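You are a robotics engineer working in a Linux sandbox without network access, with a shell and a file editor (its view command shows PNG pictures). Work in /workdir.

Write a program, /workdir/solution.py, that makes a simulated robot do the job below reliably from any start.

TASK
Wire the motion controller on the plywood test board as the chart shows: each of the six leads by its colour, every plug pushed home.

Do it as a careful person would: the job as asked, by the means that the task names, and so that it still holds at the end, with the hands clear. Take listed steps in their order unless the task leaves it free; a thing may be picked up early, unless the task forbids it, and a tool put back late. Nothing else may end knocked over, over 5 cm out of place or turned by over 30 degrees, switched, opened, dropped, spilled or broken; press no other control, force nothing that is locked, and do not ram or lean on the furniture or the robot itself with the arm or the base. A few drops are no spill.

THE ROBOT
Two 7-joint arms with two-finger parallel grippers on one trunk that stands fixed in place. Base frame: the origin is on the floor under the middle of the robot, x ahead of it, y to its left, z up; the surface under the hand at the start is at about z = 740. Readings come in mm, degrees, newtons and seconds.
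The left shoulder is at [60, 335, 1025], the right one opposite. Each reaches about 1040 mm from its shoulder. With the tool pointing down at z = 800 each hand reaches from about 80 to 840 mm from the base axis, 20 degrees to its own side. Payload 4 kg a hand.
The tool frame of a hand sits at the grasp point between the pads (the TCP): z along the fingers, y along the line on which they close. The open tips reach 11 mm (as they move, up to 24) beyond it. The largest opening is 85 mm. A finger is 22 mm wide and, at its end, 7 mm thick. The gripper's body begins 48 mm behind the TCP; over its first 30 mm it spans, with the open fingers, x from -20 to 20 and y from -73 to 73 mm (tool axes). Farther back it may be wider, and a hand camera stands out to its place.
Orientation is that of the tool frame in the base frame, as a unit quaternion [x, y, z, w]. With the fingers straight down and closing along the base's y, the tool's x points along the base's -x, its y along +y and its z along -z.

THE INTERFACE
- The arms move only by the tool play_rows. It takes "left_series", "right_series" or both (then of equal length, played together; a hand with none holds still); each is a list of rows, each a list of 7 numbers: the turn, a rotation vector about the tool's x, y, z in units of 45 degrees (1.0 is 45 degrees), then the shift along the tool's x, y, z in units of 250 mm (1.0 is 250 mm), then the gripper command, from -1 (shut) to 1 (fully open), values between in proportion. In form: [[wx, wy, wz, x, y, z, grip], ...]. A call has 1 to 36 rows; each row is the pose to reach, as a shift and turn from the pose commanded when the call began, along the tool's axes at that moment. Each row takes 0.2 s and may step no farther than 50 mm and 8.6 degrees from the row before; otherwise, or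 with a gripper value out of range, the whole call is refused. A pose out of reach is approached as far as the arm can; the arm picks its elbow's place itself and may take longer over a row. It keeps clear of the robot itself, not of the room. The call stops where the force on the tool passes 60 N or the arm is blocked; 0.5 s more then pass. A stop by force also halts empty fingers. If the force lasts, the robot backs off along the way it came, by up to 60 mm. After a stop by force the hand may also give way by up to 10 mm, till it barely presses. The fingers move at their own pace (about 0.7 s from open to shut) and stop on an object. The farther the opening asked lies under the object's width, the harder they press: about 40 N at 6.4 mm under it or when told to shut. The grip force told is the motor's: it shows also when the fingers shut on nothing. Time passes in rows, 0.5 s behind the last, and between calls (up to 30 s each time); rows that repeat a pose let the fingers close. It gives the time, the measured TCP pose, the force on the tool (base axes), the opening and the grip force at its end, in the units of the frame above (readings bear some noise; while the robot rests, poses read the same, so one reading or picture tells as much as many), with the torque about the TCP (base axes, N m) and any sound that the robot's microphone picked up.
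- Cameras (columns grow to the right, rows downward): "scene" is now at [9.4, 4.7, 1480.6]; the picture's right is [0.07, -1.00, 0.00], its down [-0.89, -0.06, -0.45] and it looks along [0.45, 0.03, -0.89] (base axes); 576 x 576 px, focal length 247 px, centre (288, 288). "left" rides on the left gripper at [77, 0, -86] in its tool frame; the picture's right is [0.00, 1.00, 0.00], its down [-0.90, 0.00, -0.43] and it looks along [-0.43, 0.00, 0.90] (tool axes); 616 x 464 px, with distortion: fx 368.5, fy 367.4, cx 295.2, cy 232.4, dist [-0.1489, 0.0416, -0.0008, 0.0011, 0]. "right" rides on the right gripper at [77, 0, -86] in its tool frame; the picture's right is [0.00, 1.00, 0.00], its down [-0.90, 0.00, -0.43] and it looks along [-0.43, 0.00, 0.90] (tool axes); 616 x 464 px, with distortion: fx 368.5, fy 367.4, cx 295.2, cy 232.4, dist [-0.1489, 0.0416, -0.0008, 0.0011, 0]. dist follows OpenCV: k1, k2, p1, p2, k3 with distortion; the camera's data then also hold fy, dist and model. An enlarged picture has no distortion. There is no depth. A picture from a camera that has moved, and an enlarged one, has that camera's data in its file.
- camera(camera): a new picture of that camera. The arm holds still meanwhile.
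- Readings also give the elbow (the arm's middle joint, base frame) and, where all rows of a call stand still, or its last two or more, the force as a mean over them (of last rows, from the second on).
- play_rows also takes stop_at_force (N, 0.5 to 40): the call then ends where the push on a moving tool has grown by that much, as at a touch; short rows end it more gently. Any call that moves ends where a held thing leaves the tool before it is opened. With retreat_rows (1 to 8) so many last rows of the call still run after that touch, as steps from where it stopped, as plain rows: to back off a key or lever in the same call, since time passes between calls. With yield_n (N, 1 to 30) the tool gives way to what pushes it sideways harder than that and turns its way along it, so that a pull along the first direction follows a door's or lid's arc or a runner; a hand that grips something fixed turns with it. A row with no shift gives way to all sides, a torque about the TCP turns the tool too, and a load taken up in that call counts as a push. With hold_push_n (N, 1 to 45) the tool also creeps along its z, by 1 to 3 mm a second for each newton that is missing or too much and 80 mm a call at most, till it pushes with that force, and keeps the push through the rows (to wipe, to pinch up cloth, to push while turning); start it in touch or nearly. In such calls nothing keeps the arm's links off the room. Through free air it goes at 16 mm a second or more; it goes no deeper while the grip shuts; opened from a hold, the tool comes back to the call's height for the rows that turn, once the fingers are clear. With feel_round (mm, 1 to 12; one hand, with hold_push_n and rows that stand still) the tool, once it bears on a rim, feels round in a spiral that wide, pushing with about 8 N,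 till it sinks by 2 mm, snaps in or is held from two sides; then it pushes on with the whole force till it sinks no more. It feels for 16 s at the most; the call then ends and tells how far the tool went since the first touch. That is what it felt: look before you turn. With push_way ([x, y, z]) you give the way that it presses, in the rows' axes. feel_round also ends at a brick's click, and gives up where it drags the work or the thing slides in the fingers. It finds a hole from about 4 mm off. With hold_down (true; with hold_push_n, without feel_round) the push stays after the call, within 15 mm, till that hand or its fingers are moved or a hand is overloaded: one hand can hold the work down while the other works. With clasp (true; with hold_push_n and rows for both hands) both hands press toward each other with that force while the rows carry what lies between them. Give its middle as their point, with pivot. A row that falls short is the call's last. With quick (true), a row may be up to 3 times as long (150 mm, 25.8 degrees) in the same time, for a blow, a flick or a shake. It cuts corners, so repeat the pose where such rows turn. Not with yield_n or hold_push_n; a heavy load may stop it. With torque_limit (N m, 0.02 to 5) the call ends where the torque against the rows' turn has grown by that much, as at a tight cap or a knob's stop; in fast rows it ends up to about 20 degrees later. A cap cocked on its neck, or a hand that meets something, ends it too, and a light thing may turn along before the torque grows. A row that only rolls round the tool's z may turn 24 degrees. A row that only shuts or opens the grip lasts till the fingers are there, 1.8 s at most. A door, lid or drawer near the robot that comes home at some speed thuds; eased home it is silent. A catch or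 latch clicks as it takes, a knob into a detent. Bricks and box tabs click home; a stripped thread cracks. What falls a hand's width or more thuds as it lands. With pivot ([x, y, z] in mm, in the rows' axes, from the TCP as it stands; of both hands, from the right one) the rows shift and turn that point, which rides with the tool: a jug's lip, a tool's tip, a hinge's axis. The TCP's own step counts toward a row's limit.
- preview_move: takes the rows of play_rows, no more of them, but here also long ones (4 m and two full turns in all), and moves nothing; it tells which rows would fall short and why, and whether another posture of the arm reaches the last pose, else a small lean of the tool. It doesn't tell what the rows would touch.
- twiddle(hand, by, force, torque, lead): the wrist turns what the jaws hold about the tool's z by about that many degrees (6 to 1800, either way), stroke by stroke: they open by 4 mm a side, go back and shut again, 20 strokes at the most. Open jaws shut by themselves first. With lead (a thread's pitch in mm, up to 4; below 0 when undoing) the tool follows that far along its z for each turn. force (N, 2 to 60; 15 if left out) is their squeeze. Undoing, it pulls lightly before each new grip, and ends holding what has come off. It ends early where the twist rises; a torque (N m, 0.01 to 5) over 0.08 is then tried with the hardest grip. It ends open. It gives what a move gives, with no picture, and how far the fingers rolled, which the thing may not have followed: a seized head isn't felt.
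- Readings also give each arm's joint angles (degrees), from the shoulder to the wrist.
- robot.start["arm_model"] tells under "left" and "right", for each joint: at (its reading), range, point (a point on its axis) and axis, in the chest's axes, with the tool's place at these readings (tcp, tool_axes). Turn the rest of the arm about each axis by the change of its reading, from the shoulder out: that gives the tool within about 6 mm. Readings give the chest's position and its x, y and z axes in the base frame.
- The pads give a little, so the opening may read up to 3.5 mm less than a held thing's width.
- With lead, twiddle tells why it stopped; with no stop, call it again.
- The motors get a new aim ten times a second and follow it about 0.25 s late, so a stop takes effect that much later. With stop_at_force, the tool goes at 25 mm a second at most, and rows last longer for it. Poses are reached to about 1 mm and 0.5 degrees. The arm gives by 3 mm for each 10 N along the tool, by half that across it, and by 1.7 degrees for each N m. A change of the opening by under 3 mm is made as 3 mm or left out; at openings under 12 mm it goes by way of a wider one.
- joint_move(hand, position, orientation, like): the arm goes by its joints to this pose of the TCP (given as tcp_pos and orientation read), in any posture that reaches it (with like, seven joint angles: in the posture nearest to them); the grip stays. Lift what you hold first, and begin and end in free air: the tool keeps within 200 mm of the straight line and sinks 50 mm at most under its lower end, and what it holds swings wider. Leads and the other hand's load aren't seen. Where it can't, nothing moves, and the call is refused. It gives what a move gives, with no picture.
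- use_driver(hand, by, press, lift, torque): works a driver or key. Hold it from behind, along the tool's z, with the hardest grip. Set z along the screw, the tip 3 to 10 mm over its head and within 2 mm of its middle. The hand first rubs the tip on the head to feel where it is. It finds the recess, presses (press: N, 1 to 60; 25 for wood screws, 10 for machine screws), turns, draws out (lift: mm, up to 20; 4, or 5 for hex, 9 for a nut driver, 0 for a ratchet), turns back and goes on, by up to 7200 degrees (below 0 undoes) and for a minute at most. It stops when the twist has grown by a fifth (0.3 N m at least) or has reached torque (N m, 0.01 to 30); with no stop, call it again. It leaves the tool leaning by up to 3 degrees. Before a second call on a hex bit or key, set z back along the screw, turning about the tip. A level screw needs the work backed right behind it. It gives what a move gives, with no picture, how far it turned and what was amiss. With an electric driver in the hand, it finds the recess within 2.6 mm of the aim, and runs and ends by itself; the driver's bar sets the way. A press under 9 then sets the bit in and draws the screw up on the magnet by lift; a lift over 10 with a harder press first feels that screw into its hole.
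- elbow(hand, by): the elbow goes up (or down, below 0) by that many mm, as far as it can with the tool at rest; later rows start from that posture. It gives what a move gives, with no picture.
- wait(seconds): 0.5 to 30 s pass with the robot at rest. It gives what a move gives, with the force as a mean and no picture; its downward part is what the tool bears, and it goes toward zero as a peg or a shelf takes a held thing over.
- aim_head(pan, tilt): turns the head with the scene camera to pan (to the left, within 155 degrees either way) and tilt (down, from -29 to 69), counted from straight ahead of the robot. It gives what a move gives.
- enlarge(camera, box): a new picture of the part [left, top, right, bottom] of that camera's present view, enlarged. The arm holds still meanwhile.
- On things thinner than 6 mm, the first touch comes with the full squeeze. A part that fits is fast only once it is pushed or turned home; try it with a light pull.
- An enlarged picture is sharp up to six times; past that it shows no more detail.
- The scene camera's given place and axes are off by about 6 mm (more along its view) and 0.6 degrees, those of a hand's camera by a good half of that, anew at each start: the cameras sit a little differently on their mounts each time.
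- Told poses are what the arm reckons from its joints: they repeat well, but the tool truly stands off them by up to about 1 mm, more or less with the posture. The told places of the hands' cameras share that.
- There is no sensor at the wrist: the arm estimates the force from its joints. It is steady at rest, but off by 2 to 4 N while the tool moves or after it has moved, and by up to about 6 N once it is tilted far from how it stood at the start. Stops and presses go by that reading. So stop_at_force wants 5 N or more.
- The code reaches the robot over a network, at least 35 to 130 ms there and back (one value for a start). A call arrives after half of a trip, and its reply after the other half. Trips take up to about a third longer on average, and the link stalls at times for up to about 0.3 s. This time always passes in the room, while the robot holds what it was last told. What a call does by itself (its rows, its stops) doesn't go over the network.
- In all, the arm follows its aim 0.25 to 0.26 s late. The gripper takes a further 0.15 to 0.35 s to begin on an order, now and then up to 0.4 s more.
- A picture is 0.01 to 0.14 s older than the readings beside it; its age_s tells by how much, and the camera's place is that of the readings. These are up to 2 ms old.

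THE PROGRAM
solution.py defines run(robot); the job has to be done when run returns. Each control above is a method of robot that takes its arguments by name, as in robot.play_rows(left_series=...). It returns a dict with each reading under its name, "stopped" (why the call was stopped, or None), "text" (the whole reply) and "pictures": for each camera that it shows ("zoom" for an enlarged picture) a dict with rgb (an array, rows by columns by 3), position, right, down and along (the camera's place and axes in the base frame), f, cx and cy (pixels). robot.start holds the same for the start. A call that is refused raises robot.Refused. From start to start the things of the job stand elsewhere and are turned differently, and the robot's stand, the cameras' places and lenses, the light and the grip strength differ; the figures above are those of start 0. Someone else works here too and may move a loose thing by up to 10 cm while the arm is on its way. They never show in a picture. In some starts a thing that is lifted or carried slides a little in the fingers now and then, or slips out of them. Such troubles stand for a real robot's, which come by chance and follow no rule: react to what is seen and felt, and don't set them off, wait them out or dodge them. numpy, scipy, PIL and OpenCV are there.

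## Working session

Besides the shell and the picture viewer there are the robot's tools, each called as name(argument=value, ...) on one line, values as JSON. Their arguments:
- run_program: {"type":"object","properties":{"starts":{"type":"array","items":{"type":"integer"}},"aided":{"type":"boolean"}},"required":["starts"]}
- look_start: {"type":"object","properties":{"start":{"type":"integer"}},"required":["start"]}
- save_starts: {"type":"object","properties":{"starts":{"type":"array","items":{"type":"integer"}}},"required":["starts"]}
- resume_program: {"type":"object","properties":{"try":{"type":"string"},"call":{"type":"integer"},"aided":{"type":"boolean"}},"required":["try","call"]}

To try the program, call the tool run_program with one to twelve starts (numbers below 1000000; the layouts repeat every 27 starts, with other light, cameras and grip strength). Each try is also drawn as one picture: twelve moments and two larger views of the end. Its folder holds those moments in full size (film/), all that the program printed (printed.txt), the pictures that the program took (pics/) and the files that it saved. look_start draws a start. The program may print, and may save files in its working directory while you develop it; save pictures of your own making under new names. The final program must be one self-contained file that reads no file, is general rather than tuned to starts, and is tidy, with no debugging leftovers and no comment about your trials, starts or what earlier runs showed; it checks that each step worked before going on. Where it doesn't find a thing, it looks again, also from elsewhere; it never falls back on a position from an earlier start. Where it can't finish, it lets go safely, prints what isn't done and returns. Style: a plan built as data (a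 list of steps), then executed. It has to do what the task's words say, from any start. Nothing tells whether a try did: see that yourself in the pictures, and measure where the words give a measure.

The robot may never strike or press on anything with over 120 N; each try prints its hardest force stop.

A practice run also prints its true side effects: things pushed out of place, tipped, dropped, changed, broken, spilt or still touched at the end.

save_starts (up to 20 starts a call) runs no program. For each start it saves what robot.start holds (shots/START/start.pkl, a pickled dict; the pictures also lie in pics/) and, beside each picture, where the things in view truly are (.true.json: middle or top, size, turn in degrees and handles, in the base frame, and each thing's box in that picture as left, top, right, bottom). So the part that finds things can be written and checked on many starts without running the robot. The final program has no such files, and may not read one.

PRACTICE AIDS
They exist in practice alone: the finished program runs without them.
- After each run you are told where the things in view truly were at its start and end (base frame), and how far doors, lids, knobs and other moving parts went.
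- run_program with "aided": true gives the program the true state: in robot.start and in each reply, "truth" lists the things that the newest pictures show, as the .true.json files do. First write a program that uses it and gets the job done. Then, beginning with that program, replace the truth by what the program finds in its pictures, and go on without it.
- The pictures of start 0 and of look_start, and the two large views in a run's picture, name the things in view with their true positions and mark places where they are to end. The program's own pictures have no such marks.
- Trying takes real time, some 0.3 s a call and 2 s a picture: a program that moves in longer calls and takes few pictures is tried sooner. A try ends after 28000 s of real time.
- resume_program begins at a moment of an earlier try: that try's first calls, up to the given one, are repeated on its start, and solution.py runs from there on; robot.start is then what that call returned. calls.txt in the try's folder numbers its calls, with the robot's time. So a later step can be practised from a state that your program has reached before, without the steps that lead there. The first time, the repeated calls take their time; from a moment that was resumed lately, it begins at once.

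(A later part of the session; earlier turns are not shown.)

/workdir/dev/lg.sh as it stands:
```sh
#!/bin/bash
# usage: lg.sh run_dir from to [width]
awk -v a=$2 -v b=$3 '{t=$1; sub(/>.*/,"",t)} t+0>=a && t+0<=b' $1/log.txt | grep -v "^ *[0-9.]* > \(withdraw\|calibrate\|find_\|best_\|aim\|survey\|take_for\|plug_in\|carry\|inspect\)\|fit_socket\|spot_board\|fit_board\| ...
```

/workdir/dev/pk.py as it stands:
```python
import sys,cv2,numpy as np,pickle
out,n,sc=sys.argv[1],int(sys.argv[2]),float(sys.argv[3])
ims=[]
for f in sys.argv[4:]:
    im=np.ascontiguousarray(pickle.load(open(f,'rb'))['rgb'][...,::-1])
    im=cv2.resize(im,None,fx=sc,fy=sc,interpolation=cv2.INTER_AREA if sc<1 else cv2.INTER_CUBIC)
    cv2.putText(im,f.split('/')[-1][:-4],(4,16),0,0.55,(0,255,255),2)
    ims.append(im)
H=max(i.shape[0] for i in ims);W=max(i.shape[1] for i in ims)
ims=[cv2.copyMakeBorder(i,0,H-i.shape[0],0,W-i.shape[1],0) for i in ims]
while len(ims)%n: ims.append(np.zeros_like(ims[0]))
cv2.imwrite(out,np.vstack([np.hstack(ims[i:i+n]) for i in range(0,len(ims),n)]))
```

```bash
cd /workdir && R=runs/020_start14; python3 dev/pk.py out/a.png 4 0.62 $R/p047* $R/p048* $R/p050* $R/p077* $R/p082* $R/p094* $R/p305* $R/p324* runs/020_start10/p03[23]* runs/020_start26/p171* runs/020_start26/p194*; dev/lg.sh $R 1590 1860 230 | grep -v "spot_hanging\|> gather\|SNAP" | tail -22; grep -n "force on the tool pass\|stopped in row" $R/log.txt | grep -v "feel_round\|stop_at" | cut -c1-220
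```

```text
1599.2 fit_plug [276, 277] q 0.95 d [-0.4 0.1 0.6] tilt [ 4.5 -2.9] 5 yaw -10 ERR [ 0.7 0. -1. ] yaw 79.0 tilt 5
1604.3 INHAND taken right blue pic279 w 14.8 [ 0.3 -0.3 -1.9] lean 35 yaw 79.0 tilt 5
1623.5 INHAND aimed left blue pic282 w 14.0 [ 2.4 -0.5 -0. ] lean 35 yaw -90.0 tilt 0
1627.1 push 20.0, 'feel_round': 5} ['the left : [0.3, 0.7, -9.0]', 'heard: snap', 
1644.3 INHAND aimed right blue pic285 w 15.1 [-0.3 -0.1 -2.1] lean 35 yaw 89.0 tilt 0
1647.9 push 20.0, 'feel_round': 5} ['the right : [-0.3, -0.1, -9.1]', 'heard: snap', 
1665.6 > pick_up white
1665.6 spot_plugs pic299 -> [[0.85 <[413. 73.9 744.6] z[-18. 54. 0.]>] [0.61 <[769.6 242.4 744.6] z[-6. 57. 0.]>]]
1671.9 spot_plugs pic300 -> [[0.93 <[404. 70.9 744.6] z[-18. 54. 0.]>]]
1671.9 > feel_down left Grasp(1.23 [407.7 59.5 744.1] 26.0 0 0.0)
1675.8 < feel_down 2.50
1681.0 > reach_for_hanging left right white
1846.8 > put_down left
1855.0 ! play_rows {} ['the left forearm leant on something, up to 47 N', 'stopped in row 9 (left hand): the force on the tool passed its limit at 65 N (the readings are from after the stop) (hand on the other arm); the comma']
1855.0 SETBACK in withdraw joint_move was refused: it found no way there; nothing moved | l [428 -239 990] w11.9 F[-1 1 -5] q[49 58 -36 29 29 94 -25] | r [370 -160 1017] w85.3 F[-6 4 -2] q[10 1 -27 114 13 54 88]
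1856.3 ! play_rows {} ['the left forearm leant on something, up to 116 N', 'hardest press of base, trunk or arm so far: 99 N', 
1856.3 SETBACK in withdraw joint_move was refused: it found no way there; nothing moved | l [422 -238 991] w11.9 F[-4 0 3] q[52 62 -34 19 28 102 -21] | r [368 -159 1012] w85.3 F[6 -1 2] q[10 2 -27 113 12 56 86]
1856.3 ABORTED
1856.3 END
338:1222.2       ! play_rows {} ['heard: thud', 'stopped in row 10 (left hand): the held thing left the tool; the commanded pose is now the measured one']
339:1222.2   SETBACK in carry_to_station stopped in row 10 (left hand): the held thing left the tool; the commanded pose is now the measured one | l [497 92 996] w0.0 F[-1 2 -1] q[-27 34 -49 97 -17 50 -95] | r [318 -27 9
543:1855.0       ! play_rows {} ['the left forearm leant on something, up to 47 N', 'stopped in row 9 (left hand): the force on the tool passed its limit at 65 N (the readings are from after the stop) (hand on the other 
548:1856.3       ! play_rows {} ['the left forearm leant on something, up to 116 N', 'hardest press of base, trunk or arm so far: 99 N', 'stopped in row 3 (right hand): the force on the tool passed its limit at 66 N (the
```

View /workdir/out/a.png

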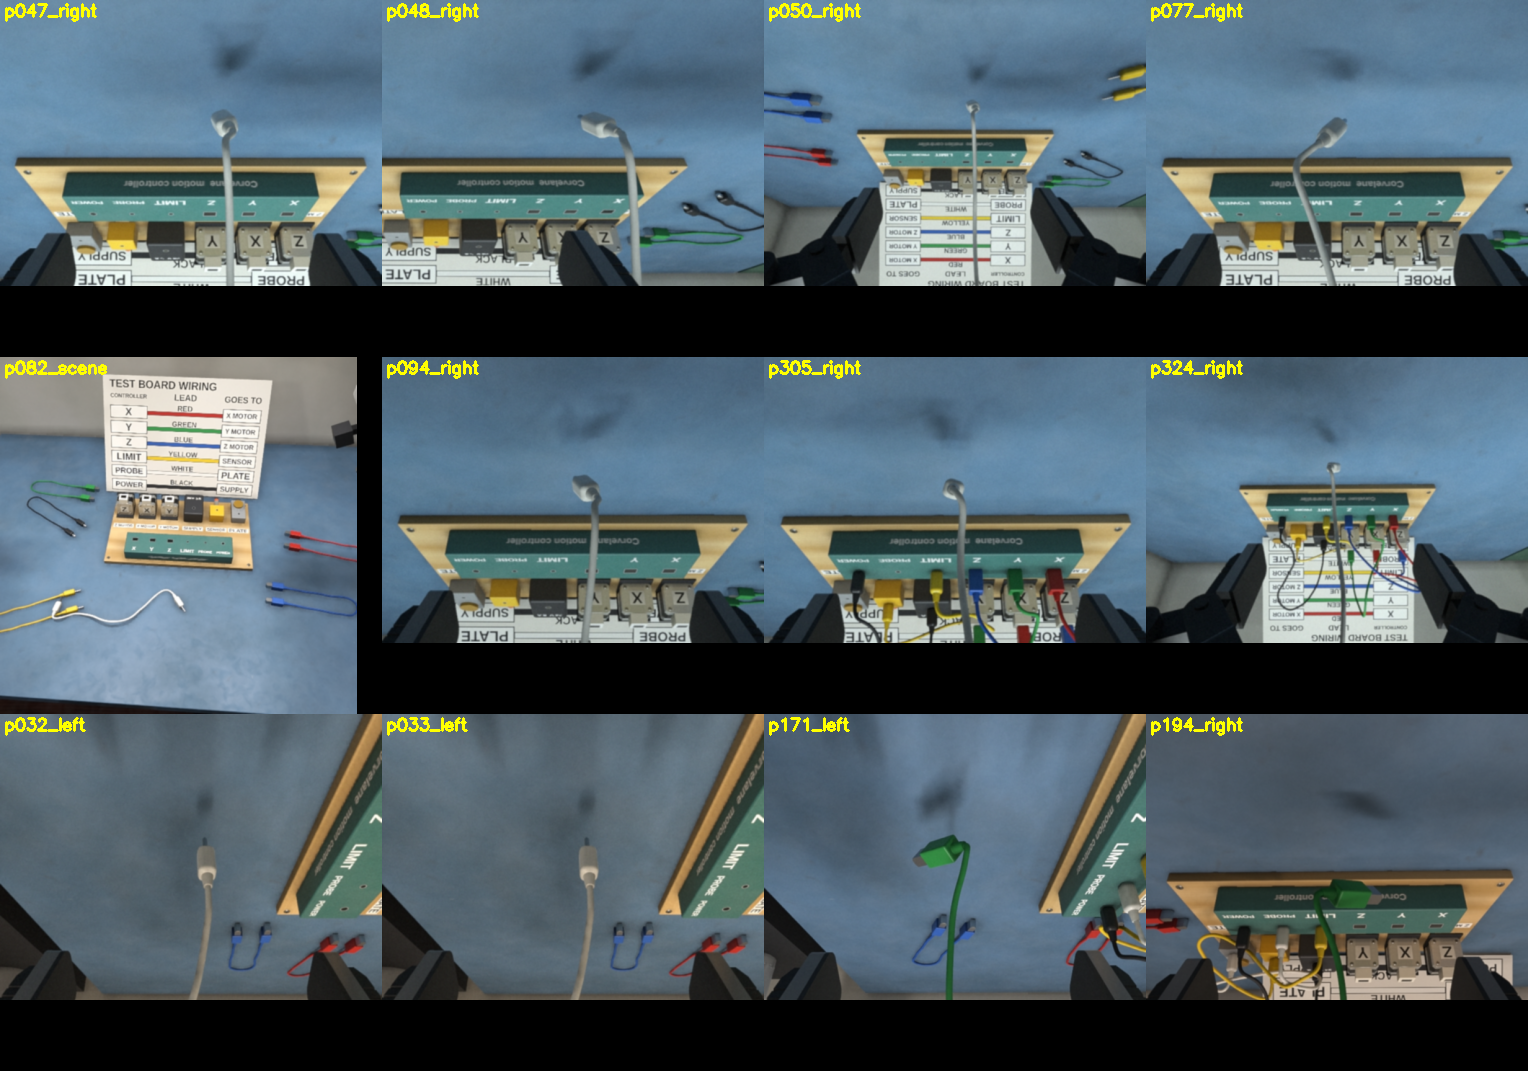

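```bash
cd /workdir && for s in 22 26 9 10 25; do echo "== $s"; grep -A1 "> feel_down" runs/020_start$s/log.txt | grep -v "^--" | grep "Grasp" | sed 's/ *> feel_down//' > /tmp/a; grep "< feel_down" runs/020_start$s/log.txt | awk '{print $4}' > /tmp/b; paste /tmp/a /tmp/b | grep -v "Grasp(1\.[12].*2.50$"; done; dev/lg.sh runs/020_start26 1660 1775 200 | grep spot_plugs
```

```text
== 22
  67.7 right Grasp(0.80 [ 767.  -133.4  748.2] 0.0 0.0 -22)	11.38
  77.4 right Grasp(1.16 [ 773.2 -135.2  748.2] 21.5 0 0.0)	5.76
 698.4 left Grasp(0.80 [720.7 369.7 748.2] 0.0 0.0 -22)	13.02
 708.1 left Grasp(1.16 [716.  366.3 748.2] 23.5 0 0.0)	6.92
 863.7 right Grasp(0.80 [ 706.3 -105.2  748.2] 0.0 0.0 -22)	12.12
 874.1 right Grasp(0.80 [ 695.4 -116.5  748.2] 0.0 0.0 22)	13.42
 883.4 right Grasp(0.80 [ 694.2 -122.   748.2] 0.0 0.0 22)	13.32
 893.3 right Grasp(0.39 [ 693.8 -123.6  748.2] 23.5 0 0.0)	13.32
 912.1 right Grasp(0.42 [710.6 -99.  748.2] 23.5 0 0.0)	7.02
== 26
1712.3 right Grasp(1.16 [ 597.2 -214.8  744.7] 23.5 0 0.0)	10.34
1719.9 right Grasp(1.18 [ 629.7 -204.   744.7] 25.0 0 0.0)	10.64
1728.4 right Grasp(0.80 [ 630.5 -204.3  744.7] 0.0 0.0 -22)	16.74
1738.5 right Grasp(0.80 [ 595.3 -215.4  744.7] 0.0 0.0 22)	16.64
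1758.3 right Grasp(0.73 [ 602.5 -253.4  740.7] 18 40 0.0)	1.94
== 9
 395.4 left Grasp(1.09 [610.4 417.2 746.5] 21.5 0 0.0)	5.46
1261.6 right Grasp(0.74 [ 405.4 -147.2  746.5] 0.0 0.0 22)	2.50
1268.5 right Grasp(0.80 [ 417.3 -111.7  746.5] 0.0 0.0 22)	13.76
== 10
  94.9 right Grasp(0.96 [ 357.5 -190.   745.3] 21.5 0 0.0)	8.32
 755.3 right Grasp(0.88 [380.2 125.8 745.3] 26.0 0 0.0)	2.50
== 25
1706.9 spot_plugs pic270 -> []
1706.9 spot_plugs pic271 -> [[0.84 <[ 595.6 -198.6 746.2] z[-6. 57. 0.]>] [0.77 <[ 624.1 -191.1 746.2] z[-6. 57. 0.]>]]
1712.3 spot_plugs pic272 -> [[0.95 <[ 623. -191.6 746.2] z[-18. 54. 0.]>] [0.94 <[ 598.6 -201.6 746.2] z[-6. 57. 0.]>]]
1719.9 spot_plugs pic273 -> [[0.96 <[ 623. -191.6 746.2] z[-18. 54. 0.]>] [0.95 <[ 597.1 -200.1 746.2] z[-6. 57. 0.]>]]
1728.4 spot_plugs pic274 -> [[0.96 <[ 623. -191.6 746.2] z[-18. 54. 0.]>] [0.92 <[ 598.6 -201.6 746.2] z[-6. 57. 0.]>]]
1738.5 spot_plugs pic275 -> [[0.96 <[ 631.6 -191.1 746.2] z[-6. 57. 0.]>] [0.93 <[ 598.6 -201.6 746.2] z[-6. 57. 0.]>]]
1753.5 spot_plugs pic278 -> []
1753.5 spot_plugs pic279 -> [[0.85 <[ 595.6 -198.6 746.2] z[-6. 57. 0.]>] [0.81 <[ 630.1 -189.6 746.2] z[-6. 57. 0.]>]]
1758.3 spot_plugs pic280 -> [[0.99 <[ 597.1 -200.1 746.2] z[-6. 57. 0.]>] [0.98 <[ 631.6 -189.6 746.2] z[-6. 57. 0.]>]]
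```

```bash
cd /workdir; ls; wc -l src/*; cat src/a_base.py src/b_motion.py
```

```text
dev
out
pics
runs
shots
solution.py
src
src_v1
src_v2
src_v3
src_v4
start0
   64 src/a_base.py
  286 src/b_motion.py
  160 src/c_picture.py
  268 src/d_things.py
  671 src/e_job.py
 1449 total
"""Wire the motion controller on the test board as its chart shows.

A lead is lifted by one plug so that the other hangs straight down.  Each hand
then takes one hanging plug in a grasp fit for pushing, and both plugs are
steered into their sockets by the hand cameras and pushed until they snap home.
Lengths are in mm, angles in degrees, forces in newtons.
"""
import math
from collections import namedtuple
from contextlib import suppress
from dataclasses import dataclass

import cv2
import numpy as np
from scipy.spatial.transform import Rotation

AHEAD, LEFT, UP = np.eye(3)


class Setback(Exception):
    """A step did not have the effect that it should have."""


# ---------------------------------------------------------------- geometry

def unit(v):
    return np.asarray(v, float) / np.linalg.norm(v)


def level(v):
    """The horizontal direction of a vector."""
    return unit([v[0], v[1], 0.0])


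def turn(vector):
    """The rotation matrix of a rotation vector in degrees."""
    return Rotation.from_rotvec(vector, degrees=True).as_matrix()


def turn_vector(matrix):
    return Rotation.from_matrix(matrix).as_rotvec(degrees=True)


def leaning(side, angle=0.0):
    """Tool axes with the camera on the given side and the wrist leant toward it."""
    side, a = level(side), math.radians(angle)
    x = side * math.cos(a) - UP * math.sin(a)
    z = -side * math.sin(a) - UP * math.cos(a)
    return np.column_stack([x, np.cross(z, x), z])


def tilt_and_yaw(axes):
    """Split tool axes into a yaw about the vertical and the tilt that follows it."""
    hinge = np.cross(-UP, axes[:, 2])
    size = np.linalg.norm(hinge)
    tilt = hinge / max(size, 1e-9) * math.degrees(math.atan2(size, -axes[2, 2]))
    x = turn(-tilt) @ axes[:, 0]
    return tilt, math.degrees(math.atan2(x[1], x[0]))


def from_tilt_and_yaw(tilt, yaw):
    return turn(tilt) @ turn(UP * yaw) @ leaning(AHEAD)


# ---------------------------------------------------------------- the arms

WRIST_BACK = 310.0          # from the TCP back to the wrist joint
WRIST_REACH = 255.0, 705.0  # usable distances from the shoulder to the wrist
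OPEN, SHUT = 85.0, 0.0
ROWS_PER_CALL = 36
DEGREES_PER_ROW = 8.0
OVERSTRAIN = 1e4
ROWS_PER_SWING = 6          # the period of a hanging lead

# The grasp for pushing: the tool leans against the plug, so that the cord leaves past the gripper's back.
LEAN = 35.0
GRASPED_FRONT = np.array([6.45, 0.0, 32.0])          # the plug's front in the tool's axes


def crowding(poses, other):
    """By how much a hand, on its way through poses, comes too near the other's wrist and the forearm above it."""
    spine = np.array([[0, 0, 0], [77, 0, -86], [0, 0, -150], [0, 0, -WRIST_BACK]])
    points = np.vstack([place + spine @ axes.T for place, axes in poses])
    forearm = other.place - WRIST_BACK * other.axes[:, 2] + np.outer(np.arange(0, 301, 50), UP)
    return max(0.0, 140 - np.linalg.norm(points[:, None] - forearm, axis=2).min())


class Chain:
    """The joint model of one arm."""

    def __init__(self, start, hand):
        model = start['arm_model'][hand]
        chest = np.array(start['chest axes'], float).T
        origin = np.array(start['chest position'], float)
        self.at = np.array(model['at'], float)
        self.low, self.high = np.array(model['range'], float).T
        self.points = np.array(model['point']) @ chest.T + origin
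        self.axes = np.array([unit(a) for a in model['axis']]) @ chest.T
        self.tcp = chest @ model['tcp'] + origin
        self.tool = Rotation.from_matrix(chest @ np.array(model['tool_axes']).T).as_matrix()
        self.shoulder = self.points[1]

    def forward(self, angles):
        """The TCP, the tool axes, and the joints' points and axes."""
        spin, shift, points, axes = np.eye(3), np.zeros(3), [], []
        for own, point, axis in zip(turn(self.axes * (angles - self.at)[:, None]), self.points, self.axes):
            points.append(spin @ point + shift)
            axes.append(spin @ axis)
            shift = shift + spin @ (point - own @ point)
            spin = spin @ own
        return spin @ self.tcp + shift, spin @ self.tool, np.array(points), np.array(axes)

    def inverse(self, place, axes, angles):
        """The posture nearest to the given one that has this pose, or None."""
        for _ in range(40):
            tcp, tool, points, hinges = self.forward(angles)
            error = np.r_[(place - tcp) / 200, np.radians(turn_vector(axes @ tool.T))]
            if np.linalg.norm(error) < 2e-3:
                return angles
            jacobian = np.vstack([np.cross(hinges, tcp - points).T / 200, hinges.T])
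            step = np.degrees(jacobian.T @ np.linalg.solve(jacobian @ jacobian.T + 2e-3 * np.eye(6), error))
            angles = angles + step * min(1.0, 20 / np.abs(step).max())
        return None

    def reaches(self, place, axes):
        """Whether the tool can have a pose, with neither the elbow nor the wrist at the end of its range."""
        direction = axes[:, 2]
        to_wrist = place - WRIST_BACK * direction - self.shoulder
        span, (upper, fore) = np.linalg.norm(to_wrist), np.linalg.norm(np.diff(self.points[1::2], axis=0), axis=1)
        if not WRIST_REACH[0] < span < WRIST_REACH[1]:
            return False
        bend = math.acos(to_wrist @ direction / span) - math.acos((span ** 2 + fore ** 2 - upper ** 2) / (2 * span * fore))
        return math.degrees(bend) < self.high[5] - 4

    def room(self, angles):
        """How far each joint is from the end of its range."""
        return np.minimum(angles - self.low, self.high - angles)

    def elbow_up(self, place, axes):
        """The posture for this pose with the elbow on top and no joint flipped, or None."""
        to_wrist = place - WRIST_BACK * axes[:, 2] - self.shoulder
        bearing = math.degrees(math.atan2(to_wrist[1], to_wrist[0])) * np.sign(self.axes[0, 2])
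        found = [self.inverse(place, axes, np.array([bearing, 30, 0, 85, 0, 65, roll], float))
                 for roll in (-120, 0, 120)]
        found = [q for q in found if q is not None and q[5] > 0 and self.room(q).min() > 0]
        return max(found, key=lambda q: self.forward(q)[2][3, 2]) if found else None

    def strain(self, poses, angles):
        """How awkward it is to follow the poses from this posture; past OVERSTRAIN, the joints may not do it."""
        side, cost = np.sign(self.shoulder[1]), 0.0
        for place, axes in poses:
            following = self.inverse(place, axes, angles)
            if following is None:
                return OVERSTRAIN * len(poses)
            points, room = self.forward(following)[2], self.room(following)
            elbow_out = side * points[3, 1] - max(side * self.shoulder[1], side * points[5, 1])
            cost += (1 + (np.abs(following - angles).max() / 10) ** 2 + np.maximum(0, 12 - room).sum()
                     + max(0.0, elbow_out - 40) + 10 * (following[5] < 5) + OVERSTRAIN * (room.min() < 0))
            angles = following
        return cost


class Arm:
    """One arm, with the pose that it was last told to have."""

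    def __init__(self, cell, hand):
        self.cell, self.hand = cell, hand
        self.chain = Chain(cell.robot.start, hand)
        self.outward = LEFT * np.sign(self.chain.shoulder[1])
        self.side = LEFT if hand == 'left' else -AHEAD          # to which it leans when it pushes a plug
        self.opening = min(self.width, OPEN)
        self.camera_shift = np.zeros(3)
        self.held = None
        self.take_measured_pose()

    def reading(self, name):
        return np.array(self.cell.readings[f'{self.hand}_{name}'], float)

    @property
    def width(self):
        return float(self.reading('grip_width'))

    @property
    def measured(self):
        return self.reading('tcp_pos'), Rotation.from_quat(self.reading('orientation')).as_matrix()

    @property
    def front(self):
        """The front of a plug that it holds for pushing."""
        place, axes = self.measured
        return place + axes @ GRASPED_FRONT

    def is_at(self, place, axes, distance, angle):
        """Whether the tool is within so many mm and degrees of a pose."""
        own = Pose(*self.measured)
        return np.linalg.norm(own.place - place) <= distance and np.linalg.norm(turn_vector(own.axes @ axes.T)) <= angle

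    def take_measured_pose(self):
        self.place, self.axes = self.measured

    def within_reach(self, place, axes):
        """The axes, leant toward the shoulder as far as it takes to reach the place."""
        hinge = np.cross(level(place - self.chain.shoulder), UP)
        for angle in range(0, 80, 2):
            leant = turn(hinge * angle) @ axes
            if self.chain.reaches(place, leant):
                return leant
        raise Setback(f'the {self.hand} hand cannot reach {np.round(place)}')

    def routes(self, place, axes, step, rows):
        """Straight ways to a pose: yawing either way round, leant throughout or upright in between.

        With a lead in hand, the speed rises and falls over one period of its swing, which leaves it still.
        """
        ramp = ROWS_PER_SWING if self.held else 1
        (tilt0, yaw0), (tilt1, yaw1) = tilt_and_yaw(self.axes), tilt_and_yaw(axes)
        short = (yaw1 - yaw0 + 180) % 360 - 180
        for yaw in (short, short - math.copysign(360, short)):
            first, last = np.r_[tilt0, yaw0], np.r_[tilt1, yaw0 + yaw]
            for corners in ([first, last], [first, first * [0, 0, 0, 1], last * [0, 0, 0, 1], last]):
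                corners = np.array(corners)
                legs = np.diff(corners, axis=0)
                tilts, yaws = np.linalg.norm(legs[:, :3], axis=1), np.abs(legs[:, 3])
                marks = np.r_[0, np.cumsum(np.sqrt(tilts ** 2 + tilts * yaws + yaws ** 2) + 1e-6)]
                count = math.ceil(max(1, rows - ramp + 1, marks[-1] / DEGREES_PER_ROW,
                                      np.linalg.norm(place - self.place) / step))
                shares = np.cumsum(np.convolve(np.ones(count), np.ones(ramp))) / (count * ramp)
                angles = np.column_stack([np.interp(shares * marks[-1], marks, c) for c in corners.T])
                yield [(self.place + (place - self.place) * s, from_tilt_and_yaw(a[:3], a[3]))
                       for s, a in zip(shares, angles)]

    def route(self, place, axes, step, rows=1):
        """The easiest straight way to a pose, and its strain; with little yaw, the plain one if it will do at all."""
        angles, best, least = self.reading('joint angles'), None, math.inf
        little_yaw = math.cos(math.radians(tilt_and_yaw(axes)[1] - tilt_and_yaw(self.axes)[1])) > 0.5
        for poses in self.routes(place, axes, step, rows):
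            cost = self.chain.strain(poses, angles)
            if cost < least:
                best, least = poses, cost
            if least < (OVERSTRAIN if little_yaw else 3 * len(poses)):
                break
        return best, least

    def rows(self, poses):
        return [[*(turn_vector(self.axes.T @ axes) / 45).tolist(), *(self.axes.T @ (place - self.place) / 250).tolist(),
                 2 * self.opening / OPEN - 1] for place, axes in poses]

    def move(self, place=None, axes=None, step=40.0, **options):
        place = self.place if place is None else place
        return self.cell.move({self: (place, self.axes if axes is None else axes)}, step, **options)

    def go(self, place, axes, step):
        """Go through free air to a pose: straight if the joints allow it."""
        if self.route(place, axes, step)[1] < OVERSTRAIN:
            self.move(place, axes, step)
        else:
            self.swing_to(place, axes)

    def grip(self, opening):
        self.opening = opening
        return self.cell.play({self: [(self.place, self.axes)] * 2})

    def swing_to(self, place, axes):
        """Go to a pose by the joints, ending with the elbow on top."""
        posture = self.chain.elbow_up(place, axes)
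        if posture is None:
            raise Setback(f'the {self.hand} arm has no posture for {np.round(place)}')
        self.cell.call('joint_move', hand=self.hand, position=place.tolist(),
                       orientation=Rotation.from_matrix(axes).as_quat().tolist(), like=posture.tolist())
        self.take_measured_pose()

    def look(self, at=None, field=None):
        """A picture from this hand, or an enlarged one that shows `field` mm around a point."""
        return self.cell.look(self.hand, at, field, self.measured[1] @ self.camera_shift)


class Cell:
    """The robot: its two arms, its cameras and its latest readings."""

    def __init__(self, robot):
        self.robot, self.readings = robot, robot.start
        self.left, self.right = self.arms = Arm(self, 'left'), Arm(self, 'right')
        self.table_colour = {}

    def other(self, arm):
        return self.right if arm is self.left else self.left

    def call(self, tool, **arguments):
        try:
            self.readings = getattr(self.robot, tool)(**arguments)
        except self.robot.Refused as refusal:
            raise Setback(f'{tool} was refused: {refusal}') from None
        return self.readings

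    def play(self, series, **options):
        """Play equally long lists of poses, one for each arm that moves, till they end or are stopped."""
        length = len(next(iter(series.values())))
        size = math.ceil(length / math.ceil(length / ROWS_PER_CALL))
        for first in range(0, length, size):
            part = {arm: poses[first:first + size] for arm, poses in series.items()}
            reply = self.call('play_rows', **{f'{arm.hand}_series': arm.rows(p) for arm, p in part.items()}, **options)
            for arm, poses in part.items():
                arm.place, arm.axes = poses[-1]
                if reply['stopped'] or not arm.is_at(*poses[-1], 3, 2):
                    arm.take_measured_pose()
            if reply['stopped']:
                break
        return reply

    def move(self, goals, step=40.0, **options):
        """Move one arm or both in straight lines; only a stop that was asked for is in order."""
        for _ in range(2):
            series = {arm: arm.route(*goal, step)[0] for arm, goal in goals.items()}
            while min(map(len, series.values())) < (rows := max(map(len, series.values()))):
                series = {arm: poses if len(poses) == rows else arm.route(*goals[arm], step, rows)[0]
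                          for arm, poses in series.items()}
            reply = self.play(series, **options)
            if 'stop_at_force' in options:
                return reply
            if reply['stopped']:
                raise Setback(reply['stopped'])
            short = [arm for arm, goal in goals.items() if not arm.is_at(*goal, 3, 2)]
            if not short:
                return reply
        if not all(arm.is_at(*goals[arm], 8, 5) for arm in short):
            raise Setback(f'the {short[0].hand} hand fell short of {np.round(goals[short[0]][0])}')
        return reply

    def look(self, camera, at=None, field=None, shift=np.zeros(3)):
        if at is None:
            return Picture(self.robot.camera(camera=camera)['pictures'][camera], shift, self.table_colour.get(camera))
        view = self.view(camera, shift)
        size = np.array(view.size, float)
        half = size / 2 * np.clip(field * view.scale(at) / size[1], 1 / 6, 1)
        middle = np.clip(view.project(at), half, size - half)
        reply = self.robot.enlarge(camera=camera, box=np.r_[middle - half, middle + half].tolist())
        return Picture(reply['pictures']['zoom'], shift, self.table_colour.get(camera))

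    def view(self, camera, shift):
        """Where a camera now is, reckoned from its first picture without taking another."""
        if camera == 'scene':
            return self.overview
        start, (place, axes) = self.robot.start, getattr(self, camera).measured
        moved = axes @ Rotation.from_quat(start[camera + '_orientation']).as_matrix().T
        data = dict(start['pictures'][camera])
        data['position'] = place + moved @ (np.array(data['position']) - start[camera + '_tcp_pos'])
        data.update({name: moved @ data[name] for name in ('right', 'down', 'along')})
        return Picture(data, shift)
```

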